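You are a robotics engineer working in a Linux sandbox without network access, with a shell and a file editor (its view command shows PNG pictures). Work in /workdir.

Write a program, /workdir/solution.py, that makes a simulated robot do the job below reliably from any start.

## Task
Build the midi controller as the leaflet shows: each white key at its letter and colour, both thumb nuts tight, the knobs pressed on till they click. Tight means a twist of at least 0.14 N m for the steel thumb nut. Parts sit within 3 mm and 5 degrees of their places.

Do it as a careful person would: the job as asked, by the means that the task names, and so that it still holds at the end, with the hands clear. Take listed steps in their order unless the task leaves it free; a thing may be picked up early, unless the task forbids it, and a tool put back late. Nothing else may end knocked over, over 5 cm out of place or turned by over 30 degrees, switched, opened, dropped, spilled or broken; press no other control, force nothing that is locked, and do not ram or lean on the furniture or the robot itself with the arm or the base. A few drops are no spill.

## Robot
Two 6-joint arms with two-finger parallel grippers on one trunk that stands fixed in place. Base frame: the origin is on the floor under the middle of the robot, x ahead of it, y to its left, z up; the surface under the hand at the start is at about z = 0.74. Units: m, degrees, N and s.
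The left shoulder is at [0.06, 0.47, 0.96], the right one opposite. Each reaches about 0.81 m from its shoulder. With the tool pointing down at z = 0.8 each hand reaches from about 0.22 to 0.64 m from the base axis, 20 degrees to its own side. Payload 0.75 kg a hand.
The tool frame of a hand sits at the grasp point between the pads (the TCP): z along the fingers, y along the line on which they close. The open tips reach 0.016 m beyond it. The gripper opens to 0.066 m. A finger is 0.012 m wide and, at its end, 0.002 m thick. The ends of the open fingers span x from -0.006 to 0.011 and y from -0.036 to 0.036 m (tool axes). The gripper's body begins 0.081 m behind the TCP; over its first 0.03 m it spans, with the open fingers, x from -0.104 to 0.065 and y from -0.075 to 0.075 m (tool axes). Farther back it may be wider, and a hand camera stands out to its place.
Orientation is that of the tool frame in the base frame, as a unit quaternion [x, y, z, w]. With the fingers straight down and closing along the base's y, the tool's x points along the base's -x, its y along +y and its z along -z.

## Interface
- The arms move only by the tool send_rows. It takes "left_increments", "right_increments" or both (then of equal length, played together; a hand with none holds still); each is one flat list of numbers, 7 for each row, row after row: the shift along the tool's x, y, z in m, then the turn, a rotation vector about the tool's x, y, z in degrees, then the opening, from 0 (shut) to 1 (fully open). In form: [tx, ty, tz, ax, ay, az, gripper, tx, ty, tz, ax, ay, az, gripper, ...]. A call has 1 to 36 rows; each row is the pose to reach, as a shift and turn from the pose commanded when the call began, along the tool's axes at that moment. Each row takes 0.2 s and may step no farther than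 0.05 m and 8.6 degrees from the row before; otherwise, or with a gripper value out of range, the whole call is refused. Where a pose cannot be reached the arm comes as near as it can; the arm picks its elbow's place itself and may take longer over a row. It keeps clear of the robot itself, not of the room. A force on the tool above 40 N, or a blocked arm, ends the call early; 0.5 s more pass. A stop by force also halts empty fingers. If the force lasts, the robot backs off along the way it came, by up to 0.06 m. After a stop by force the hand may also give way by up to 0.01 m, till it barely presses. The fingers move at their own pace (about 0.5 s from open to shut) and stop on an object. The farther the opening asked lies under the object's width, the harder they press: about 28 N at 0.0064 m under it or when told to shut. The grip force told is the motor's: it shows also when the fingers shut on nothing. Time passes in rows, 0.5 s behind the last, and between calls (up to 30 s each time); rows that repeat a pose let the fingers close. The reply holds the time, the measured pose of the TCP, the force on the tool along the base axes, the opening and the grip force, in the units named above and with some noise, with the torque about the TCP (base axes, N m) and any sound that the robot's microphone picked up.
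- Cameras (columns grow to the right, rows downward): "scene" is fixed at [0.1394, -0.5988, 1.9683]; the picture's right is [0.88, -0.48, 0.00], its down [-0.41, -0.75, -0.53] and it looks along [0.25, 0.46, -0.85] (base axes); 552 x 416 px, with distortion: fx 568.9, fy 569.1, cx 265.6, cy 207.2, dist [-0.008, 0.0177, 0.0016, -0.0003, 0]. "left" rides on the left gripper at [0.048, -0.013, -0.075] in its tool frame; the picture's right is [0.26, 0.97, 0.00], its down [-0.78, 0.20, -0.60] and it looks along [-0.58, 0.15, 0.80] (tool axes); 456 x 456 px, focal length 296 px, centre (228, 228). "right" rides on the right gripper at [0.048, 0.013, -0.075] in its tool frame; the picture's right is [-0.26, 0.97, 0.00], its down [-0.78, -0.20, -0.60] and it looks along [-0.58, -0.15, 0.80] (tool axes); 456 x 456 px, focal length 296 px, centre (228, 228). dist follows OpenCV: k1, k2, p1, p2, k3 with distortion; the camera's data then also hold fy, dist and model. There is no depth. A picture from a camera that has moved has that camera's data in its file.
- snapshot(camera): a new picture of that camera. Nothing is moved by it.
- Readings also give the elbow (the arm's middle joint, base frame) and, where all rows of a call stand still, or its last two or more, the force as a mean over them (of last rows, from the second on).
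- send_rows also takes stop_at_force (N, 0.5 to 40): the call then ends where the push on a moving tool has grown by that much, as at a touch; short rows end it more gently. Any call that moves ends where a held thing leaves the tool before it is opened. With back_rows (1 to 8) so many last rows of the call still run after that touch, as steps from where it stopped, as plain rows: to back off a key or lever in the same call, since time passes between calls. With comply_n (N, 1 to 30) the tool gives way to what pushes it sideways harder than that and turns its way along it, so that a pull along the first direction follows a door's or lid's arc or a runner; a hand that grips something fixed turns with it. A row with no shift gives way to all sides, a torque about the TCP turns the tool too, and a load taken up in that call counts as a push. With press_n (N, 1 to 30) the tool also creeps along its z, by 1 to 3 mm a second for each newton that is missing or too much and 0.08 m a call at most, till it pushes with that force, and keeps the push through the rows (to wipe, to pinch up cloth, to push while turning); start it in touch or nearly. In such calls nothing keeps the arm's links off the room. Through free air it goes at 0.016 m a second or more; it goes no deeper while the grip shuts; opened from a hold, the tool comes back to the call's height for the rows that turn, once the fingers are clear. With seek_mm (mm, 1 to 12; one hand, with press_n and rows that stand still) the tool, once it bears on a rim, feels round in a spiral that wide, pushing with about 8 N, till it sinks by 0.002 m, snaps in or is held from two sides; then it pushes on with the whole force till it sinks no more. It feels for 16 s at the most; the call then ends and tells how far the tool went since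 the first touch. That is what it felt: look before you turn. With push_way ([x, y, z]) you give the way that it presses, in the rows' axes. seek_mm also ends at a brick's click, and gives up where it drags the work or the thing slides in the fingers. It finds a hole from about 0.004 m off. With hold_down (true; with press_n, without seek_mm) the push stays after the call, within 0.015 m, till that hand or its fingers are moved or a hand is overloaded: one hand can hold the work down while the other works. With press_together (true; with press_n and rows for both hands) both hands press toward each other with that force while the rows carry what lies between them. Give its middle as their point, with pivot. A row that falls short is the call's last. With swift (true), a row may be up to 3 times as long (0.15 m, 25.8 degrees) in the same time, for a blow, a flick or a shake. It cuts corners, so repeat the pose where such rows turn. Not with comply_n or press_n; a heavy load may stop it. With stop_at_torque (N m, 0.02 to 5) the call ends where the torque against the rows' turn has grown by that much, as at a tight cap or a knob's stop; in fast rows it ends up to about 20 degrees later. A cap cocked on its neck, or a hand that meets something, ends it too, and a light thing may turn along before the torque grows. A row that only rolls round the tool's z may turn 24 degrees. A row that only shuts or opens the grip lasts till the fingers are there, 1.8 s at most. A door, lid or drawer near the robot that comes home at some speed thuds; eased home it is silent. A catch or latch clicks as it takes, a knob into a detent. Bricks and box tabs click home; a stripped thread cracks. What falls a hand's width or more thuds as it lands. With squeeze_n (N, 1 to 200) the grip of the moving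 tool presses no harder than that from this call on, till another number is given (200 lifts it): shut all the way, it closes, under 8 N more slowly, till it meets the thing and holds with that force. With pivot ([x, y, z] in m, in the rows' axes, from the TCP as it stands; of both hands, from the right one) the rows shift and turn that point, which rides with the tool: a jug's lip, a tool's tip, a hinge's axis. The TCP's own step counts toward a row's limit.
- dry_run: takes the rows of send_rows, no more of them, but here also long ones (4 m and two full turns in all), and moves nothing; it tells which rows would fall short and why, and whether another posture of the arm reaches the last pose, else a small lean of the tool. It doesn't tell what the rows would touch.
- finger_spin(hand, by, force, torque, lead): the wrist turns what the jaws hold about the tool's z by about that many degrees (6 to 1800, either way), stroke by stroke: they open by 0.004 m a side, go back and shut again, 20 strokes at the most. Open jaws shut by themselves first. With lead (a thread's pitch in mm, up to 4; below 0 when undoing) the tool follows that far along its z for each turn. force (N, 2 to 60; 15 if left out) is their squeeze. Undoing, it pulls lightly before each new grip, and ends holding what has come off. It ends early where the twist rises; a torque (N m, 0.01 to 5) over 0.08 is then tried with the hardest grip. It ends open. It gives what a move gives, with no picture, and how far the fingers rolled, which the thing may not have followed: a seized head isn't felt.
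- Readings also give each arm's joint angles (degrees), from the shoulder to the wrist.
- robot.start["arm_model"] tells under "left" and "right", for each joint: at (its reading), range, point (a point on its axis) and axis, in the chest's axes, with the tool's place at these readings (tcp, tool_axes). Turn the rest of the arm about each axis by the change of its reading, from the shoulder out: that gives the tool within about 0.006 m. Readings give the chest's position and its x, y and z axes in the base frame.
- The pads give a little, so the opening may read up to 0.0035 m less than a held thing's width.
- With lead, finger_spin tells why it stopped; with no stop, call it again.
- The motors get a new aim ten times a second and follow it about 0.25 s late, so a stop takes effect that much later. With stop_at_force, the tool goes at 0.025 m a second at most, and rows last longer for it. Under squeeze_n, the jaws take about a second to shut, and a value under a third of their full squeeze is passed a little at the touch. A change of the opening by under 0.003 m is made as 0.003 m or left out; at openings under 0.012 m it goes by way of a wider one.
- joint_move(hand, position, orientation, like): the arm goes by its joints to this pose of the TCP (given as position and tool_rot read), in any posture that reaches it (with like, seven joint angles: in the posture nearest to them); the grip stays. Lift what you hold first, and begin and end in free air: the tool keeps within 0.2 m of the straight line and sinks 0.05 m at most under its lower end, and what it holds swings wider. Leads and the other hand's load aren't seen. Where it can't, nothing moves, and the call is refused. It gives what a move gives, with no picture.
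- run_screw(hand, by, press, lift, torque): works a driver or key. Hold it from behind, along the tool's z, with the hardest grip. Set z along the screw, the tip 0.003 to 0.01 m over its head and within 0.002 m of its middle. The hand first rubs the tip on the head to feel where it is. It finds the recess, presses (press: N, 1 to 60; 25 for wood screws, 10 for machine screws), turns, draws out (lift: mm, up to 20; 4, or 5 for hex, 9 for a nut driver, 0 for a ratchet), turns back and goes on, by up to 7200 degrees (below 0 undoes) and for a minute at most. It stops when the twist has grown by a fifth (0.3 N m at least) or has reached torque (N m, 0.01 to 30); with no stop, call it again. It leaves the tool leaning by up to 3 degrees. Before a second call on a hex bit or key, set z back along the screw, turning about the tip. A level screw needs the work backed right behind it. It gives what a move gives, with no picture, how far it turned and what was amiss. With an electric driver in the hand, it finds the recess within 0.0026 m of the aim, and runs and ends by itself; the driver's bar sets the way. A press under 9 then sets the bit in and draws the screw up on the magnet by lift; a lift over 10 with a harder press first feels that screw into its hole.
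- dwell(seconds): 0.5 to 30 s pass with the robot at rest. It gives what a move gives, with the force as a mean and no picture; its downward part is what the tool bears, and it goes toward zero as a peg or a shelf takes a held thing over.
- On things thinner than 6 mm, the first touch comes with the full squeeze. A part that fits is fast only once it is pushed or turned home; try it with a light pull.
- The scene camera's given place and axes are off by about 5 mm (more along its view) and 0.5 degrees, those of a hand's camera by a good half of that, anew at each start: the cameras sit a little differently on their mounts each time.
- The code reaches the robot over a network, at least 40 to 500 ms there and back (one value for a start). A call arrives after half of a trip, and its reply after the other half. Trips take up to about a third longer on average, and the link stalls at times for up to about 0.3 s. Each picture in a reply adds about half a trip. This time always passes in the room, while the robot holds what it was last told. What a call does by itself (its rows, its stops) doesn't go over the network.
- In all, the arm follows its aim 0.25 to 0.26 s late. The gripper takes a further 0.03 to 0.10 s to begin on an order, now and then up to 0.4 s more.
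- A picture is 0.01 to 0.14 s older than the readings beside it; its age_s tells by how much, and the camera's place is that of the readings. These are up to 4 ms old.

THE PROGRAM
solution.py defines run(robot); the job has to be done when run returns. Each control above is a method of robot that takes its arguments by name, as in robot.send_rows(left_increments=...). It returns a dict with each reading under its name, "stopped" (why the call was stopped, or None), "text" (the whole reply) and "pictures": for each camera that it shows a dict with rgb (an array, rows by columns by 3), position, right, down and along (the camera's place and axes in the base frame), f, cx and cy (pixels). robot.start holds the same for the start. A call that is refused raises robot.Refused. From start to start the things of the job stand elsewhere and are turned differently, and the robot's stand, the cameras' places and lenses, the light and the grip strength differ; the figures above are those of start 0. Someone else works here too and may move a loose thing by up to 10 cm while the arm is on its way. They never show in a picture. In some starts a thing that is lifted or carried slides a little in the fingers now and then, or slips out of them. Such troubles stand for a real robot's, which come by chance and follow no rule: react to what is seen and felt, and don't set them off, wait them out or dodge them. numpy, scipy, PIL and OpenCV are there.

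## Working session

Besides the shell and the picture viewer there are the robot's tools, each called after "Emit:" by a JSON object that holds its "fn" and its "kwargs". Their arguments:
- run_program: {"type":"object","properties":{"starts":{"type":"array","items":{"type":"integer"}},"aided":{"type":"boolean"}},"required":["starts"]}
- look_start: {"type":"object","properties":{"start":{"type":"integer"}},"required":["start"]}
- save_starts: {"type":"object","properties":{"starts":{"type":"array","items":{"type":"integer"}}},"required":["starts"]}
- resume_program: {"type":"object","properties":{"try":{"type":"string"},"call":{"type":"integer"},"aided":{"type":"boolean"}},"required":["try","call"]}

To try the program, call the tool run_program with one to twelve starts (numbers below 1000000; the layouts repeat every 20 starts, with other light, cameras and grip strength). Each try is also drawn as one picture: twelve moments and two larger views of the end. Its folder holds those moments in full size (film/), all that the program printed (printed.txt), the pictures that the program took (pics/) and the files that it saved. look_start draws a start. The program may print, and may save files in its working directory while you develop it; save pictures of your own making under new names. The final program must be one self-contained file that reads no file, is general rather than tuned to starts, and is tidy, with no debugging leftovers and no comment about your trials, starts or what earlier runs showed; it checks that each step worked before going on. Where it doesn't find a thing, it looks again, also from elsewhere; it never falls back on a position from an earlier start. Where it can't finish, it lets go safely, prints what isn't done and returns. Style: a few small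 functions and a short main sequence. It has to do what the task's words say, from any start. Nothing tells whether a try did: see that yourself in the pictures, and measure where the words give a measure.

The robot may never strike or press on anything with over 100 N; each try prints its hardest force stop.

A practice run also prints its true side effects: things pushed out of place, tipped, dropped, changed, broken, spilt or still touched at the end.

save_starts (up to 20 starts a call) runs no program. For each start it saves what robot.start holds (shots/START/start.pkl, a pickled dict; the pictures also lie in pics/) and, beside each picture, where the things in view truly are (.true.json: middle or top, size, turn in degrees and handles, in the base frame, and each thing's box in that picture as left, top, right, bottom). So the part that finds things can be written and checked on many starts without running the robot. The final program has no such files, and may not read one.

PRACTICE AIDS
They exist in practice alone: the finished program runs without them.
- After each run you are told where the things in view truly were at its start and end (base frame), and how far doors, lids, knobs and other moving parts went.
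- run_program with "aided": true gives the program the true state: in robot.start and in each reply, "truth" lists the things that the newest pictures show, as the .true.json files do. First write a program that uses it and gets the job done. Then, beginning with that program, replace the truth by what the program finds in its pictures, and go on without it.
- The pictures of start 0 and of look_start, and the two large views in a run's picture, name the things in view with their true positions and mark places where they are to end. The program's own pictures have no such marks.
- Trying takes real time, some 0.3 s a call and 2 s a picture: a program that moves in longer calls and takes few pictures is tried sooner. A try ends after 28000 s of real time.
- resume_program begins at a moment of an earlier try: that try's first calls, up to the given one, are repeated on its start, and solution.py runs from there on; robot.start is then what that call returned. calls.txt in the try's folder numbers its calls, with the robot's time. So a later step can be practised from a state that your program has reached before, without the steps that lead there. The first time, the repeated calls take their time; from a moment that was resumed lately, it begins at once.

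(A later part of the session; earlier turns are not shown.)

```bash
cd /workdir; cat src/a_geometry.py src/b_vision.py src/c_kinematics.py src/d_kit.py
```

```text
"""Builds the MIDI controller from its kit. Lengths are in mm, angles in degrees, poses are 4x4 matrices."""
import contextlib
import functools
import itertools

import cv2
import numpy as np
from scipy.optimize import least_squares
from scipy.spatial import ConvexHull
from scipy.spatial.transform import Rotation

# ---------------------------------------------------------------- geometry


def pose(rot=None, at=(0, 0, 0)):
    T = np.eye(4)
    T[:3, 3] = at
    if rot is not None:
        T[:3, :3] = rot
    return T


def shift(x=0, y=0, z=0):
    return pose(at=(x, y, z))


def turn(axis, angle):
    i, j = {'x': (1, 2), 'y': (2, 0), 'z': (0, 1)}[axis]
    T = np.eye(4)
    T[i, i] = T[j, j] = np.cos(np.radians(angle))
    T[j, i] = np.sin(np.radians(angle))
    T[i, j] = -T[j, i]
    return T


def inv(T):
    return pose(T[:3, :3].T, -T[:3, :3].T @ T[:3, 3])


def apply(T, points):
    return np.asarray(points, float) @ T[:3, :3].T + T[:3, 3]


def step(x):
    """The pose for a shift and a rotation vector."""
    return pose(Rotation.from_rotvec(x[3:], degrees=True).as_matrix(), x[:3])


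def gap(A, B):
    """Shift and rotation vector that lead from A to B, in A's axes."""
    D = inv(A) @ B
    return np.r_[D[:3, 3], Rotation.from_matrix(D[:3, :3]).as_rotvec(degrees=True)]


def norm(v):
    return np.linalg.norm(v, axis=-1)


def unit(v):
    return np.asarray(v, float) / np.maximum(norm(v), 1e-9)[..., None]


def heading(T):
    return np.degrees(np.arctan2(T[1, 0], T[0, 0]))


def rect(x0, x1, y0, y1):
    return [(x0, y0), (x1, y0), (x1, y1), (x0, y1)]


def circle(x, y, radius, n=16):
    a = np.arange(n) * 2 * np.pi / n
    return np.c_[x + radius * np.cos(a), y + radius * np.sin(a)]


def lifted(outline, z):
    return np.c_[outline, np.full(len(outline), z)]


# ---------------------------------------------------------------- fitting models to pictures

FOCAL, CENTRE, SIZE = 295.9, 228.0, 456
FINGER = [[(7.3, 0, 16.5), (-2.8, 0, 16.5), (7.3, 1.5, 16.5), (20.6, 28.5, -45), (-24, 2, -45), (-24, 28, -45), (12, 5, -45)],
          [(27, 6, -45), (27.5, 24, -44.5), (32, 6, -53), (32, 24, -53), (-30, 2, -75), (-30, 60, -75), (20, 42, -45),
           (22, 6, -68), (22, 50, -68)]]


class Shape:
    """A rigid thing: convex blocks that hide what is behind them, and the edges that a camera sees of it.
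    From farther off than sharp, the edges' contrasts blur into each other."""

    def __init__(self, sharp=np.inf):
        self.blocks, self.corners, self.rods, self.sharp = [], [], [], sharp
        self.edges, self.skin = np.zeros((0, 12)), np.zeros((0, 3))

    def hull(self, corners):
        hull = ConvexHull(corners)
        self.corners.append(hull.points)
        self.blocks.append(np.unique(hull.equations.round(6), axis=0))
        pairs = {tuple(sorted(pair)) for face in hull.simplices for pair in itertools.combinations(face, 2)}
        lines = [np.linspace(a, b, 2 + int(norm(b - a) / 8)) for a, b in hull.points[np.array(list(pairs))]]
        self.skin = np.unique(np.vstack([self.skin, *lines]), axis=0)

    def block(self, outline, z0, z1):
        self.hull(np.r_[lifted(outline, z0), lifted(outline, z1)])

    def edge(self, a, b, contrast=(0, 0, 0), spacing=2.5, facing=(0, 0, 0)):
        """contrast: the colour on the left of a -> b less the one on its right; zero takes any edge.
        With facing, the edge counts only when it is seen from that side."""
        a, b = np.array(a, float), np.array(b, float)
        n = max(1, int(norm(b - a) / spacing))
        along = (np.arange(n)[:, None] + 1) / (n + 1)
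        self.edges = np.r_[self.edges, np.c_[a + along * (b - a), np.tile(np.r_[unit(b - a), unit(contrast), facing], (n, 1))]]

    def loop(self, outline, z, contrast=(0, 0, 0), spacing=2.5):
        corners = lifted(outline, z)
        for a, b in zip(corners, np.roll(corners, -1, 0)):
            self.edge(a, b, contrast, spacing)

    def walls(self, outline, z0, z1, spacing=4):
        """The foot and the upright edges of a prism."""
        corners = lifted(outline, z0)
        for a, b in zip(corners, np.roll(corners, -1, 0)):
            self.edge(a, b, spacing=spacing, facing=np.cross(unit(b - a), (0, 0, 1)) - (0, 0, 0.25))
            if len(corners) < 10:
                self.edge(a, a + (0, 0, z1 - z0))

    def drum(self, radius, z0, z1, x=0, y=0):
        self.block(circle(x, y, radius), z0, z1)
        self.loop(circle(x, y, radius + 0.1, 24), z1)
        self.walls(circle(x, y, radius + 0.1, 24), z0, z1)
        self.rods.append((x, y, radius, z0, z1))

    def join(self, other, T, edges):
        for corners in other.corners:
            self.hull(apply(T, corners))
        place, direction, contrast, facing = np.hsplit(other.edges[:None if edges else 0], 4)
        self.edges = np.r_[self.edges, np.c_[apply(T, place), direction @ T[:3, :3].T, contrast, facing @ T[:3, :3].T]]

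    def outline(self, eye):
        """Edge samples (place, direction, contrast) as they are seen from eye, with the flanks of round rods."""
        rows = [self.edges[((eye - self.edges[:, :3]) * self.edges[:, 9:]).sum(1) >= 0, :9]]
        for x, y, radius, z0, z1 in self.rods:
            to = eye[:2] - (x, y)
            if norm(to) > 2 * radius:
                z = np.arange(z0 + 1, z1 - 0.5, 1.5)
                for s in (-1, 1):
                    a = np.arctan2(to[1], to[0]) + s * np.arccos(radius / norm(to))
                    row = np.tile(np.r_[x + radius * np.cos(a), y + radius * np.sin(a), 0, 0, 0, s, 0, 0, 0], (len(z), 1))
                    row[:, 2] = z
                    rows.append(row)
        rows = np.vstack(rows)
        ray = unit(eye - rows[:, :3])
        rows[abs(ray[:, 2]) < 0.2, 6:] = 0
        return rows[abs((ray * rows[:, 3:6]).sum(1)) < 0.93]

    def contains(self, points, swell=0):
        return np.any([(points @ planes[:, :3].T + planes[:, 3]).max(1) < swell for planes in self.blocks], axis=0)

    def touches(self, other, T, margin):
        """Whether the other shape, standing at T in this one's frame, comes within margin."""
        for a, points in ((self, apply(T, other.skin)), (other, apply(inv(T), self.skin))):
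            points = points[((points > a.skin.min(0) - margin) & (points < a.skin.max(0) + margin)).all(1)]
            if len(points) and a.contains(points, margin).any():
                return True
        return False

    def hides(self, eye, points, swell=-0.15):
        hidden = np.zeros(len(points), bool)
        for planes in self.blocks:
            near = planes[:, :3] @ eye + planes[:, 3] - swell
            far = points @ planes[:, :3].T + planes[:, 3] - swell
            cut = near / np.where(abs(near - far) < 1e-9, 1e-9, near - far)
            enter = np.where(near > 0, np.where(far < 0, cut, 2), 0).max(1)
            leave = np.where((near <= 0) & (far > 0), cut, 1).min(1)
            hidden |= enter < leave
        return hidden


def pixel(points):
    return CENTRE + FOCAL * points[..., :2] / np.maximum(points[..., 2:], 1)


def finger_mask(mount, opening, margin):
    mask = np.zeros((SIZE, SIZE), np.uint8)
    for piece, s in itertools.product(FINGER, (-1, 1)):
        corners = (np.array(piece) + (0, opening / 2, 0)) * (1, s, 1)
        cv2.fillConvexPoly(mask, cv2.convexHull(pixel(apply(inv(mount), corners)).round().astype(np.int32)), 1)
    return cv2.dilate(mask, cv2.getStructuringElement(cv2.MORPH_ELLIPSE, (2 * margin + 1,) * 2)) > 0


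class View:
    """A picture with the camera's pose and the pixels that the fingers cover."""

    def __init__(self, rgb, camera, covered):
        self.rgb, self.camera, self.covered = rgb.astype(np.float32), camera, covered
        self.smooth, self.tints = cv2.GaussianBlur(self.rgb, (0, 0), 0.7), None

    def colours(self, uv, image=None):
        flat = np.ascontiguousarray(uv.reshape(len(uv), -1, 2), np.float32)
        found = cv2.remap(self.smooth if image is None else image, flat, None, cv2.INTER_LINEAR, borderMode=cv2.BORDER_REPLICATE)
        return found.reshape(uv.shape[:-1] + (-1,))

    def shows(self, points, others=()):
        """Which of these points (base frame) are in the picture, clear of the fingers and of other things."""
        local = apply(inv(self.camera), points)
        uv = pixel(local)
        ok = (local[:, 2] > 20) & (abs(uv - CENTRE).max(1) < CENTRE - 4)
        ok[ok] = ~self.covered[tuple(uv[ok].round().astype(int).T[::-1])]
        for shape, T in others:
            ok[ok] = ~shape.hides(apply(inv(T), self.camera[:3, 3]), apply(inv(T), points[ok]), 1.0)
        return ok

    def edges(self, shape, T, others=()):
        """The shape's edge samples that should be visible when it stands at T."""
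        eye = apply(inv(T), self.camera[:3, 3])
        rows = shape.outline(eye)
        rows[:, 6:] *= T[2, 2] > 0.6 and norm(eye) < shape.sharp
        rows = rows[self.shows(apply(T, rows[:, :3]), others)]
        return rows[~shape.hides(eye, rows[:, :3])]

    def project(self, rows, T):
        """Pixels of edge samples, their normals toward the edge's left, and how the pixels move with a step of T."""
        M = inv(self.camera) @ T
        local = apply(M, rows[:, :3])
        uv = pixel(local)
        slope = np.concatenate([np.broadcast_to(np.eye(2), (len(rows), 2, 2)), -(local[:, :2] / local[:, 2:])[..., None]], 2)
        slope = slope @ M[:3, :3] * (FOCAL / local[:, 2, None, None])
        tangent = unit(np.einsum('nij,nj->ni', slope, rows[:, 3:6]))
        motion = np.concatenate([slope, np.cross(rows[:, None, :3], slope) * np.pi / 180], 2)
        return uv, tangent[:, ::-1] * (1, -1), motion


def strength(change, level, contrast):
    """How well a change of colour across an edge matches the expected contrast, from 0 to 1."""
    size = np.where(contrast.any(-1), (change * contrast).sum(-1), norm(change))
    return np.maximum(size, 0) / (level + 30)


def edge_candidates(view, uv, normal, contrast, reach):
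    """Offsets and weights of the colour steps within reach pixels to both sides of each edge sample."""
    s = np.arange(-reach - 2, reach + 3.0)
    line = uv[:, None] + s[:, None] * normal[:, None]
    profile = sum(view.colours(line + k * normal[:, None, ::-1] * (1, -1)) for k in (-1.5, 0, 1.5)) / 3
    change = (profile[:, 2:] - profile[:, :-2]) / 2
    size = strength(change, 0, contrast[:, None])
    a, b, c = size[:, :-2], size[:, 1:-1], size[:, 2:]
    offset = s[2:-2] + np.clip((c - a) / (2 * np.maximum(2 * b - a - c, 1e-6)), -0.5, 0.5)
    b = b * 30 / (profile[:, 2:-2].mean(2) + 30)
    return offset, ((size[:, 1:-1] >= a) & (size[:, 1:-1] > c)) * b ** 2 / (b ** 2 + 0.05 ** 2)


def balance(rows):
    """Weights for edge samples under which a long thing's few cross edges count as much as its sides."""
    across = abs(rows[:, 4]) > 0.75
    weight = 1 / np.maximum(np.where(across, across.sum(), (~across).sum()), 6)
    return weight / weight.sum()


def slide(view, shape, T, span, swing, others=()):
    """Coarse search: the shift within span and the turn within swing, both level, at which most edges match."""
    rows = view.edges(shape, T, others)
    if len(rows) < 10:
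        return T
    across = abs(rows[:, 4]) > 0.75
    rows = np.vstack([some[::1 + len(some) // 90] for some in (rows[across], rows[~across])])
    uv, normal, motion = view.project(rows, T)
    level = T[:3, :3].T
    scale = [norm(motion[:, :, :3] @ level[:, 0]).mean(), norm(motion[:, :, 3:] @ level[:, 2]).max()]
    pitch = max(2.0, span * scale[0] / 10)
    blurred = cv2.GaussianBlur(view.rgb, (0, 0), 0.6 * pitch)
    table = np.dstack([np.gradient(blurred, axis=1) * pitch, np.gradient(blurred, axis=0) * pitch, blurred.mean(2)])
    table[view.covered, :6] = 0
    grid = [np.linspace(-r, r, 2 * int(np.ceil(r * k / pitch)) + 1) for r, k in ((span, scale[0]), (swing, scale[1] / 1.5))]
    best = (-1, None)
    for angle in grid[1]:
        moves = np.array([np.r_[level @ (x, y, 0), level[:, 2] * angle] for x in grid[0] for y in grid[0]])
        at = np.clip(uv + np.einsum('nij,kj->kni', motion, moves), 0, SIZE - 1).round().astype(int)
        found = table[at[..., 1], at[..., 0]]
        size = strength(found[..., :3] * normal[:, :1] + found[..., 3:6] * normal[:, 1:], found[..., 6], rows[:, 6:])
        score = size / (size + 0.15) @ balance(rows)
        if score.max() > best[0]:
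            best = (score.max(), moves[score.argmax()])
    return T @ step(best[1])


class Fit:
    """A fitted pose, the share and number of edge samples that agree with it, and its information matrix."""

    def __init__(self, T, share=0.0, count=0, info=np.zeros((6, 6))):
        self.T, self.share, self.count, self.info, self.score = T, share, count, info, 0.0


def edge_terms(view, shape, T, others, reach):
    rows = view.edges(shape, T, others)
    if not len(rows):
        return rows, np.zeros((0, 6)), *np.zeros((2, 0, 2 * reach + 3))
    uv, normal, motion = view.project(rows, T)
    return rows, np.einsum('ni,nij->nj', normal, motion), *edge_candidates(view, uv, normal, rows[:, 6:], reach + 1)


def fit(views, shape, T, prior, spread, others=(), reaches=(8, 4, 2), pivot=np.eye(4)):
    """Moves T till the shape's edges lie on those of the pictures; spread tells how far it may stray from prior,
    along and about the axes of pivot, a pose in the shape's frame."""
    loose = np.array([gap(pivot, step(0.01 * x) @ pivot) * 100 for x in np.eye(6)]) / spread
    hold = loose @ loose.T
    for reach in reaches:
        rows, J, offset, weight = map(np.vstack, zip(*[edge_terms(view, shape, T, others, reach) for view in views]))
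        if len(J) < 8:
            return Fit(T)
        x, start, each = np.zeros(6), gap(prior, T), np.arange(len(J))
        for width in reach * np.array([0.8, 0.6, 0.45, 0.35]):
            miss = offset - (J @ x)[:, None]
            match = weight / (1 + (miss / width) ** 2) ** 2
            pick = match.argmax(1)
            w = match[each, pick] * 0.25
            info = J.T @ (J * w[:, None])
            x = np.linalg.solve(info + hold, J.T @ (w * offset[each, pick]) - hold @ start)
        T = T @ step(x)
    agree = (weight * (abs(offset - (J @ x)[:, None]) < 1.2)).max(1)
    return Fit(T, agree @ balance(rows), agree.sum(), info)


# ---------------------------------------------------------------- arm kinematics

SIGN = {'left': -1, 'right': 1}
UPPER, FORE, HAND, CRANK = 305.86, 300.0, 199.64, 11.227
DOWN = turn('y', 180)


def shoulder(side):
    return np.array([60.0, -470.0 * SIGN[side], 960.0])


def joint_frames(side, q):
    """The frames behind each of the six joints; the last one is the tool's."""
    s = SIGN[side]
    links = (pose(at=shoulder(side)) @ turn('z', s * q[0]), turn('y', q[1] + CRANK), shift(z=UPPER) @ turn('y', q[2] - CRANK),
             shift(z=FORE) @ turn('z', s * q[3]), turn('y', q[4]), turn('z', s * q[5]) @ shift(z=HAND))
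    return list(itertools.accumulate(links, np.matmul))


def forward(side, q):
    return joint_frames(side, q)[-1]


def stretch(side, T):
    return norm(T[:3, 3] - HAND * T[:3, 2] - shoulder(side))


def inverse(side, T):
    wrist = T[:3, 3] - HAND * T[:3, 2] - shoulder(side)
    d = np.clip(norm(wrist), 50, UPPER + FORE - 0.5)
    bend = np.degrees(np.arccos((d * d - UPPER ** 2 - FORE ** 2) / (2 * UPPER * FORE)))
    up = np.degrees(np.arctan2(norm(wrist[:2]), wrist[2]) - np.arccos((d * d + UPPER ** 2 - FORE ** 2) / (2 * UPPER * d)))
    azimuth = np.degrees(np.arctan2(wrist[1], wrist[0]))
    R = inv(turn('z', azimuth) @ turn('y', up + bend)) @ T
    a, b, c = np.degrees([np.arctan2(R[1, 2], R[0, 2]), np.arccos(np.clip(R[2, 2], -1, 1)), np.arctan2(R[2, 1], -R[2, 0])])
    s = SIGN[side]
    return np.array([s * azimuth, up - CRANK, bend + CRANK, s * a, b, s * c])


# ---------------------------------------------------------------- the kit
# A part's origin is the middle of its underside, x runs along it. The case's x runs from its letters to its hinge pins.

MAT_Z, TABLE_Z = 749.0, 740.0
BRIGHT, DARK, RED = (1, 1, 1), (-1, -1, -1), (1, -0.5, -0.5)
PITCH, HINGE_X, HOLE_X, KEY_BED, HINGE_TIP = 23.5, 59.55, 61.95, 19.5, 39.0
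STUD_X, STUD_Y, STUD_TIP, CHEEK_TOP = 55.55, 106.5, 60.0, 39.5
# letter: label colour, the label's hue against the mat, and the two sides of the key's shank
WHITE_KEYS = {'C': ((200, 50, 50), (1.10, 0.02), -1.65, 11.05), 'D': ((235, 130, 45), (0.62, -0.28), -6.33, 6.33),
              'E': ((235, 200, 55), (0.27, -0.80), -11.05, 1.65), 'F': ((80, 170, 70), (-0.40, -0.42), -0.95, 11.05),
              'G': ((50, 165, 165), (-0.52, 0.12), -4.34, 7.67), 'A': ((60, 100, 190), (-0.20, 0.56), -7.67, 4.34),
              'B': ((150, 70, 185), (0.52, 0.70), -11.05, 0.95), 'high C': ((230, 100, 150), (0.64, 0.28), -11.05, 11.05)}
BLACK_KEYS = {'C#': 72.83, 'D#': 44.65, 'F#': 3.36, 'G#': -23.5, 'A#': -50.36}
SHAFTS, SHAFT_Y, RAIL_TOP, SHAFT_TIP = {'orange': -66.3, 'green': -26.3}, 2.2, 9.5, 23.0


def label_y(letter):
    return (3.5 - list(WHITE_KEYS).index(letter)) * PITCH


def case_shape():
    s = Shape()
    for side in (-1, 1):
        s.block(rect(-87.1, 78.05, 95.2 * side, 117.8 * side), 0, 38.9)
        s.block(circle(STUD_X, STUD_Y * side, 2.5, 6), 38, STUD_TIP)
        top = lifted([(-87.1, 95.4 * side), (-87.1, 117.65 * side), (78.05, 117.65 * side), (78.05, 95.4 * side)][::-side], 38.9)
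        for i in range(4):
            s.edge(top[i], top[(i + 1) % 4], (1, -0.8, -0.2) if i < 3 else (1, 0, -0.5), 4)
    for x0, x1, z, contrast in ((-60.35, -48.5, 19.55, RED), (2.55, 12.45, 19.55, RED), (51.6, 67.2, 19.4, BRIGHT)):
        s.block(rect(x0, x1, -94.45, 94.45), 0, z)
        s.loop(rect(x0, x1, -94.45, 94.45), z, contrast)
    for x0, x1, z in ((69.3, 78.5, 38.7), (-87.4, -74.9, 19.0), (-87, 78, 9.0), (-36, -34.1, 12.8), (-10.9, -9, 12.8)):
        s.block(rect(x0, x1, -94.45, 94.45), 0, z)
    for letter, (colour, _, _, _) in WHITE_KEYS.items():
        s.loop(rect(-85.65, -75.65, label_y(letter) - 6, label_y(letter) + 6), 19.0, np.array(colour) - 0.7 * np.mean(colour))
    return s


def white_key_shape(letter):
    colour, _, y0, y1 = WHITE_KEYS[letter]
    s = Shape()
    s.block(rect(-69.9, -25.1, -11.05, 11.05), 0, 15)
    s.block(rect(-30, 69.9, y0, y1), 0, 15)
    outline = list(dict.fromkeys([(-69.9, -11.05), (-25.1, -11.05), (-25.1, y0), (69.9, y0), (69.9, y1), (-25.1, y1), (-25.1, 11.05), (-69.9, 11.05)]))
    top = lifted(outline, 15)
    for a, b in zip(top, np.roll(top, -1, 0)):
        s.edge(a, b, BRIGHT, 2.5 if a[1] == b[1] else 1.5)
    s.walls(outline, 0, 15, 6)
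    s.loop(rect(-63, -53, -6, 6), 15, np.array(colour) - 230, 2)
    s.loop(circle(HOLE_X, (y0 + y1) / 2, 2.58, 12), 15, DARK)
    return s


def black_key_shape():
    s = Shape(sharp=220)
    s.block(rect(-46.8, 46.8, -5.8, 5.8), 0, 14.8)
    s.hull(np.r_[lifted(rect(-45.3, 8.8, -4.9, 4.9), 10), lifted(rect(-45.3, 8.8, -4.9, 4.9), 24), lifted(rect(-44.3, 8, -4.25, 4.25), 24.7)])
    s.loop(rect(-46.8, 46.8, -5.8, 5.8), 14.8, spacing=3)
    s.loop(rect(-44.3, 8, -4.25, 4.25), 24.7, BRIGHT, 2)
    s.loop(rect(-45.4, 9, -5.1, 5.1), 24, DARK, 3)
    s.walls(rect(-46.8, 46.8, -5.8, 5.8), 0, 14.8)
    s.loop(circle(38.9, 0, 2.58, 12), 14.8, DARK)
    return s


def strip_shape():
    s = Shape()
    s.block(rect(-94, 94, -10, 10), 0, 2.6)
    s.block(rect(-92, 92, -7, 7), 1, 5.5)
    s.loop(rect(-94, 94, -10, 10), 2.6, (-1, 0.6, -0.4), 3)
    s.loop(rect(-92, 92, -7, 7), 5.5, (1, -0.3, 0.7), 3)
    for x in np.arange(-6, 7) * 14.1:
        s.hull(np.r_[lifted(circle(x, 0, 5.2, 6), 5.4), lifted(circle(x, 0, 3.7, 6), 8.7)])
        s.loop(circle(x, 0, 3.85, 10), 8.75, BRIGHT)
    return s


def rail_shape():
    s = Shape()
    s.block(rect(-118, 118, -23, 23), 0, RAIL_TOP)
    s.loop(rect(-118, 118, -23, 23), RAIL_TOP, (-1, 0, 1))
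    s.walls(rect(-118, 118, -23, 23), 0, RAIL_TOP, 8)
    s.loop(rect(12.25, 78.35, -4.2, 15.85), RAIL_TOP, spacing=1.5)
    for x in (-STUD_Y, STUD_Y):
        s.loop(circle(x, 0, 3.28, 14), RAIL_TOP, DARK)
    for x in SHAFTS.values():
        s.block(circle(x, SHAFT_Y, 2.76, 8), RAIL_TOP - 1, SHAFT_TIP)
        s.loop(circle(x, SHAFT_Y, 2.76, 8), SHAFT_TIP - 0.3)
    return s


def round_shape(drums, holes):
    s = Shape()
    for radius, z0, z1 in drums:
        s.drum(radius, z0, z1)
    for z in holes:
        s.loop(circle(0, 0, 3.1, 16), z, DARK)
    return s


def pin_shape(radius, chamfer, length):
    """A stud or shaft with its tip at the origin."""
    s = Shape()
    s.block(circle(0, 0, radius), -length, -chamfer)
    s.loop(circle(0, 0, radius - chamfer, 16), 0, BRIGHT)
    s.walls(circle(0, 0, radius + 0.05, 16), -length, 0)
    s.rods.append((0, 0, radius, -length, -chamfer))
    return s


@functools.cache
def assembly(parts):
    """The case with these parts in their seats."""
    s = case_shape()
    for part in parts:
        s.join(part.shape, part.seat, edges=part.kind != 'strip')  # the strip has too much play to tell where the case is
    return s


CASE, BAR = case_shape(), turn('z', 90) @ shift(0, 81.15, 12)
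PINS = {'nut': pin_shape(2.5, 0.85, 11), 'knob': pin_shape(2.9, 0.65, 11)}
# The ways that a long (False) or a round (True) part can lie, each with its odds.
RESTS = {False: [([np.eye(4)], 1), ([turn('x', 22), turn('x', -22)], 0.95), ([turn('x', a) for a in (90, -90, 180)], 0.75)],
         True: [([np.eye(4)], 1.2), ([turn('x', 180)] + [turn('z', a) @ turn('y', 90) for a in range(0, 180, 30)], 1.1)]}


class Grip:
    """The tool in the frame of a part that lies turned by rest: closing along y on width, pitched toward +x,
    the fingers' lowest corners at the height of tips."""

    def __init__(self, tips, width, pitch, flip, cost=0.0, rest=np.eye(4)):
        lean = shift(z=5 * abs(np.sin(np.radians(pitch)))) @ turn('y', -pitch)
        self.T = inv(rest) @ shift(*tips) @ lean @ turn('z', 180 * flip) @ DOWN @ shift(-2.4, 0, -16.5)
        self.width, self.cost, self.upright = width, cost + (pitch / 35) ** 2, rest[2, 2] > 0.9
        self.pitch, self.flip, self.tips = pitch, flip, tips  # DEV


def odd_grips(shape, rests, places):
    """Grips for a thing that has toppled over, at these shares of its length."""
    grips = []
    for rest, place in itertools.product(rests, places):
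        skin = apply(rest, shape.skin)
        x = skin[:, 0].min() + place * np.ptp(skin[:, 0])
        near = skin[abs(skin[:, 0] - x) < 7]
        low, high = near.min(0), near.max(0)
        tips = (x, (low[1] + high[1]) / 2, max(low[2] + 3, high[2] - 14))
        grips += [Grip(tips, high[1] - low[1], pitch, flip, 2, rest) for pitch in range(-40, 41, 20) for flip in (0, 1)]
    return grips


class Part:
    """seat is the part's place in the case and T where it is now, if that is known. holes go over pins that begin entry above the
    seat, and it may be let go up to drop above it. Each of sites is a place to grip: the fingertips, the width and a cost."""

    def __init__(self, name, kind, shape, colour, seat, holes, entry, drop, sites):
        self.name, self.kind, self.shape, self.colour, self.seat = name, kind, shape, colour, seat
        self.holes, self.entry, self.drop = lifted(holes, 0), entry, drop
        self.round, self.proud = kind in ('nut', 'knob'), {'nut': 5.2, 'knob': 1.5}.get(kind, 0)
        self.turns = [turn('z', angle) for angle in range(0, 360, 15 if self.round else 360)]
        if self.round:  # best held so that the camera looks straight down on the pin
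            self.grips = [Grip(np.add(tips, (pitch / 14, 0, 0)), width, pitch, flip, abs(pitch + (22, -22)[flip]) / 25)
                          for tips, width, _ in sites for pitch in range(0, 51, 5) for flip in (0, 1)]
            self.grips += odd_grips(shape, [turn('y', 90), turn('x', 180)], [0.55])
        else:
            self.grips = [Grip(tips, width, pitch, flip, cost + 0.3 * (1 - flip))
                          for tips, width, cost in sites for pitch in range(-48, 49, 6) for flip in (0, 1)]
            self.grips += odd_grips(shape, [turn('x', angle) for angle in (90, -90, 180)], [0.2, 0.5, 0.8])
        self.corners = np.vstack(shape.corners)
        self.middle = (self.corners.min(0) + self.corners.max(0)) / 2
        spots = np.random.default_rng(0).uniform(self.corners.min(0) - 5, self.corners.max(0) + 5, (3000, 3))
        self.inside, self.halo = spots[shape.contains(spots, -1.2)][:120], spots[shape.contains(spots, 5) & ~shape.contains(spots, 2.5)][:300]
        self.T, self.seated, self.fast = None, False, not self.round

    def shun(self, grip, cost):
        """Adds to the cost of all grips near this one."""
        for other in self.grips:
            other.cost += cost * (norm(other.T[:3, 3] - grip.T[:3, 3]) < 8 and other.T[:3, 2] @ grip.T[:3, 2] > 0.9)


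def white_key(letter):
    _, _, y0, y1 = WHITE_KEYS[letter]
    sites = [((x, 0, 9.5), 22.1, cost) for x, cost in ((-60, 0.4), (-48, 0.1), (-35, 0))]
    sites += [((x, (y0 + y1) / 2, 9.5), y1 - y0, cost) for x, cost in ((-12, 0.1), (15, 0.2), (45, 0.5))]
    return Part(letter + ' key', 'white', white_key_shape(letter), 'white', shift(HINGE_X - HOLE_X, label_y(letter), KEY_BED),
                [(HOLE_X, (y0 + y1) / 2), (-20, 0)], HINGE_TIP - KEY_BED, 12, sites)


def kit():
    """The parts in the leaflet's order."""
    across = turn('z', -90)
    rail = shift(STUD_X, 0, CHEEK_TOP) @ across
    parts = [Part('contact strip', 'strip', strip_shape(), 'strip', shift(-22.5, 0, 10.7) @ across, [(-60, 0), (60, 0), (0, 0)], CHEEK_TOP - 10.7, 4,
                  [((x, 0, 1.3), 20, (x / 50) ** 2) for x in range(-60, 61, 20)] + [((x, 0, 4.5), 15, 5) for x in (-40, 0, 40)])]
    parts += [white_key(letter) for letter in WHITE_KEYS]
    parts += [Part(name + ' key', 'black', black_key_shape(), 'black', shift(HINGE_X - 38.9, y, KEY_BED), [(38.9, 0), (-30, 0)], HINGE_TIP - KEY_BED, 4,
                   [((x, 0, 17.5), 9.8, cost) for x, cost in ((-36, 2.4), (-20, 0.1), (-3, 0))] + [((25, 0, 5), 11.6, 0.3)])
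              for name, y in BLACK_KEYS.items()]
    parts += [Part('control rail', 'rail', rail_shape(), 'blue', rail, [(-STUD_Y, 0), (STUD_Y, 0), (0, 0)], STUD_TIP - CHEEK_TOP, 6,
                   [((x, 0, 2), 46, (x / 45) ** 2) for x in range(-75, 76, 15)])]
    parts += [Part(side + ' thumb nut', 'nut', round_shape([(7, 0, 5), (10, 5, 16)], (0, 16)), 'steel', rail @ shift(STUD_Y * SIGN[side], 0, RAIL_TOP),
                   [(0, 0)], STUD_TIP - CHEEK_TOP - RAIL_TOP, 4, [((0, 0, 5), 20, 0)]) for side in SIGN]
    parts += [Part(colour + ' knob', 'knob', round_shape([(9, 0, 17)], (0,)), colour, rail @ shift(x, SHAFT_Y, RAIL_TOP + 2.5),
                   [(0, 0)], SHAFT_TIP - RAIL_TOP - 2.5, 4, [((0, 0, 5), 18, 0)]) for colour, x in SHAFTS.items()]
    return parts
```

```bash
cd /workdir; cat src/e_arm.py
```

```text
# ---------------------------------------------------------------- the arms

# How far the joints' zero points, the camera's mount and the arm's base may be from their nominal values.
ERROR_SPREAD = np.array([0.01, 1, 1, 4, 2, 3, 2, 2, 5, 0.3, 0.3, 0.3, 30, 30, 2, 0.5, 0.5, 6])
JOINT_LOW, JOINT_HIGH = np.array([-120, -60, -30, -85, 8, -170]), np.array([120, 100, 150, 85, 118, 170])
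FULL_OPENING, FULL_STRETCH = 66.0, 601.0
STIFFNESS = np.array([1.4, 1.4, 1.4, 2.5, 2.5, 2.5])  # N m for each degree that a joint is off its aim


class Stuck(Exception):
    """The job cannot go on."""


class Mishap(Exception):
    """A step did not go as planned."""


def vector(values):
    return [float(v) for v in np.ravel(values)]


def reading_pose(reply, side):
    return pose(Rotation.from_quat(reply[side + '_tool_rot']).as_matrix(), np.array(reply[side + '_position']) * 1000)


def camera_pose(picture):
    axes = np.array([picture['right'], picture['down'], picture['along']]).T
    return pose(Rotation.from_matrix(axes).as_matrix(), np.array(picture['position']) * 1000)


def friction(q):
    """Where the joints come to rest against their aims: a droop under gravity, give or take the friction."""
    out = (UPPER * np.sin(np.radians(q[1] + CRANK)) + FORE * np.sin(np.radians(q[1] + q[2]))) / 580
    return np.array([0, 1.35 * out, 0.4, 0, 0, 0]), np.array([0.3, 0.3 + 0.5 * out, 0.35, 0.1, 0.1, 0.25])


class Arm:
    """One arm. Poses are true ones: the readings are corrected by what calibration has found."""

    def __init__(self, robot, side):
        self.robot, self.side = robot, side
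        self.nominal_mount = shift(48.2, 12.75 * SIGN[side], -74.6) @ turn('z', 14.85 * SIGN[side] - 90) @ turn('x', 36.68) @ turn('z', 180)
        self.camera_bias = (camera_pose(robot.start['pictures'][side]) - reading_pose(robot.start, side) @ self.nominal_mount)[:3, 3]
        self.base, self.mount, self.zero = self.corrections(np.zeros(18))
        self.calibrated, self.mat_colour = False, np.array([85.0, 90.0, 73.0])
        self.grip, self.parked = FULL_OPENING, False
        self.held = self.gripped = self.in_hand = self.width = None
        self.note(robot.start, lost=True)

    def corrections(self, error):
        at = pose(at=shoulder(self.side))
        return at @ step(error[12:]) @ inv(at), self.nominal_mount @ step(error[6:12]), error[:6]

    def note(self, reply, lost=False):
        self.reply, read = reply, reading_pose(reply, self.side)
        self.q = inverse(self.side, read)
        self.opening = reply[self.side + '_gripper_width'] * 1000
        self.force = np.array(reply[self.side + '_contact_force'])
        trace(self, 'reply', self.q)  # DEV
        if lost or reply.get('stopped'):
            self.commanded, self.planned, self.synced = read, self.q, False
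        if reply.get('stopped') and not lost:
            raise Mishap(reply['stopped'])

    def tool(self, q=None):
        return self.base @ forward(self.side, (self.q if q is None else q) + self.zero)

    def joints(self, T):
        return inverse(self.side, inv(self.base) @ T) - self.zero

    def reaches(self, T, spare=0):
        q, T = self.joints(T), inv(self.base) @ T
        return (stretch(self.side, T) < FULL_STRETCH - spare and (q > JOINT_LOW).all() and (q < JOINT_HIGH).all()
                and (T[0, 3] > 400 or not TRUNK.contains(apply(T, hand_shape(30).skin), 8).any()))

    def send(self, aims):
        """Plays joint aims as rows."""
        for k in range(0, len(aims), 16):
            poses = [forward(self.side, q) for q in aims[k:k + 16]]
            rows = [np.r_[gap(self.commanded, T) / (1000, 1000, 1000, 1, 1, 1), min(1, self.grip / FULL_OPENING)] for T in poses]
            try:
                reply = self.robot.send_rows(**{self.side + '_increments': vector(rows)})
            except self.robot.Refused as refusal:
                self.note(self.reply, lost=True)
                raise Mishap(str(refusal)) from refusal
            self.commanded = poses[-1]
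            self.note(reply)

    def aim(self, q):
        """The aim that brings the joints to q from where they were last headed, against droop and friction."""
        droop, drag = friction(q)
        moved = q - self.planned
        self.planned = q
        aim = q - droop + drag * np.sign(moved) * (abs(moved) > 0.02)
        aim[2] = max(aim[2], CRANK + 9)
        return aim

    def follow(self, path, rest=0):
        """Goes through the joint positions of path, in rows short enough for the robot, and stands for rest rows."""
        aims, last = [], inverse(self.side, self.commanded)
        for q in path:
            aim = self.aim(q)
            d = gap(forward(self.side, last), forward(self.side, aim))
            n = int(max(norm(d[:3]) / 42, norm(d[3:]) / 7.8)) + 1
            aims += [last + (aim - last) * (i + 1) / n for i in range(n)]
            last = aim
        self.send(aims + [last] * rest)

        self.grip = opening
        self.follow([], rest=3)

    def glide(self, T):
        """One joint move to T, which is steadier than rows and makes the commanded pose known again.
        Close to the other arm it may be refused, and rows have to do."""
        headed, aim = self.planned, forward(self.side, self.aim(self.joints(T)))
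        try:
            reply = self.robot.joint_move(hand=self.side, position=vector(aim[:3, 3] / 1000), like=self.reply[self.side + '_joint angles'],
                                          orientation=vector(Rotation.from_matrix(aim[:3, :3]).as_quat()))
        except self.robot.Refused:
            log('  refused')  # DEV
            self.planned = headed
            self.follow([self.joints(T)], rest=2)
        else:
            self.commanded, self.synced = aim, True
            self.note(reply)

    def settle(self, goal, points, tolerance):
        """Comes down on goal from a short run-up till these points of the tool are over their places. Returns the aim for that."""
        aim = goal
        for attempt in range(12):
            self.glide(self.tool(self.joints(shift(z=12) @ aim) + (0.6, 0, 0, 0, 0, 0)))
            self.glide(aim)
            miss = apply(self.tool(), points) - apply(goal, points)
            if norm(miss * (1, 1, 0.3)).max() < tolerance * (1 + attempt / 10):
                break
            aim = aim @ step(gap(self.tool(), goal) * (0.5 if attempt else 0.9))
        log('settle', attempt, miss.ravel())  # DEV
        return shift(z=-miss[:, 2].mean()) @ aim

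    def line(self, goal, stride=15, start=None):
        start = self.tool(self.planned) if start is None else start
        d = gap(start, goal)
        n = int(max(norm(d[:3]) / stride, norm(d[3:]) / 6)) + 1
        return [self.joints(start @ step(d * (i + 1) / n)) for i in range(n)]

    def raised(self, T, floor):
        """T, lifted till the hand and what it holds are above floor, and drawn in if that is out of reach."""
        points = HAND_POINTS if self.held is None else np.r_[HAND_POINTS, apply(self.in_hand, self.held.corners)]
        T = shift(z=max(0, floor - apply(T, points)[:, 2].min())) @ T
        inward = unit((shoulder(self.side) - T[:3, 3] + HAND * T[:3, 2]) * (1, 1, 0))
        return pose(at=inward * 1.1 * max(0, stretch(self.side, inv(self.base) @ T) - FULL_STRETCH)) @ T

    def travel(self, goal, floor=MAT_Z + 85):
        """Goes up, over at a height that clears the kit, and down to goal."""
        self.parked = False
        if not self.synced:
            self.follow(self.line(self.raised(self.tool(), floor), 30))
            self.glide(self.tool(self.planned))
        start, end = self.raised(self.tool(self.planned), floor), self.raised(goal, floor)
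        a, b = self.joints(start), self.joints(end)
        n = int(abs((b - a) / (3.5, 4, 5, 7, 7, 7.3)).max()) + 1
        over = [self.joints(self.raised(self.tool(a + (b - a) * (i + 1) / n), floor)) for i in range(n)]
        self.follow(self.line(start, 30) + over + self.line(goal, 25, end), rest=2)

    def rise(self, height):
        self.follow(self.line(shift(z=height) @ self.tool(), 8, self.tool()))

    def push(self, T, force):
        """Aims so far beyond T that the soft joints press straight down there with this force."""
        q = self.joints(T)
        levers = np.array([self.tool(q + dq)[2, 3] - T[2, 3] for dq in np.eye(6)]) * 0.18 / np.pi
        self.follow(np.linspace(self.planned, q - force * levers / STIFFNESS, 4)[1:], rest=2)

    def take(self, part, in_hand):
        self.held, self.width, self.gripped, self.in_hand = part, self.opening, in_hand, in_hand

    def empty(self):
        """Whether the fingers have lost what they held."""
        return abs(self.opening - self.width) > 3.6

    def park(self):
        if not self.parked:
            self.travel(shift(230, -430 * SIGN[self.side], 930) @ DOWN, MAT_Z + 120)
        self.parked = True

    def look(self):
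        picture = self.robot.snapshot(camera=self.side)['pictures'][self.side]
        q = inverse(self.side, pose(at=-self.camera_bias) @ camera_pose(picture) @ inv(self.nominal_mount))
        view = View(picture['rgb'], self.tool(q) @ self.mount, finger_mask(self.mount, self.opening, 6 if self.calibrated else 14))
        view.q, view.tool, view.arm = q, self.tool(q), self
        trace(self, 'look', q)  # DEV
        return view


@functools.cache
def hand_shape(opening):
    s = Shape()
    for side in (-1, 1):
        def slab(x0, x1, thickness, z):
            return lifted(rect(x0, x1, side * opening / 2, side * (opening / 2 + thickness)), z)
        s.hull(np.r_[slab(-2.8, 7.5, 2, 16.5), slab(-24, 20.6, 28, -45)])
        s.hull(np.r_[slab(-24, 28, 28, -45), slab(-32, 32, 42, -81)])
    s.block(rect(-104, 65, -75, 75), -130, -81)
    s.block(rect(30, 68, -35, 35), -90, -73)
    return s


def trunk_shape():
    s = Shape()
    s.block(rect(0, 172, -700, 700), 700, 832)
    for side in SIGN:
        s.block(circle(*shoulder(side)[:2], 112, 8), 830, 870)
    return s


TRUNK = trunk_shape()
HAND_POINTS = np.array([(x, y, -81) for x in (-104, 65) for y in (-75, 75)] + [(x, y, 16) for x in (-3, 8) for y in (-35, 35)])


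def viewpoints(arm, target, distance, floor, rolls=range(0, 360, 30)):
    """Poses that show target where the fingers leave the picture free, each with its look's slant from the vertical."""
    ray = arm.mount[:3, :3] @ unit((0, -0.3, 1))
    upright = pose(Rotation.align_vectors([(0, 0, 1)], [ray])[0].as_matrix()) @ pose(at=-arm.mount[:3, 3] - distance * ray)
    found = []
    for slant, azimuth in [(0, 0)] + list(itertools.product((10, 20, 30, 40, 50), range(0, 360, 20))):
        lean = pose(at=target) @ turn('z', azimuth) @ turn('y', slant) @ turn('z', -azimuth)
        for roll in rolls:
            T = lean @ turn('z', roll) @ DOWN @ upright
            if apply(T, HAND_POINTS)[:, 2].min() > floor and arm.reaches(T, 11):
                found.append((slant, T))
    return found
```

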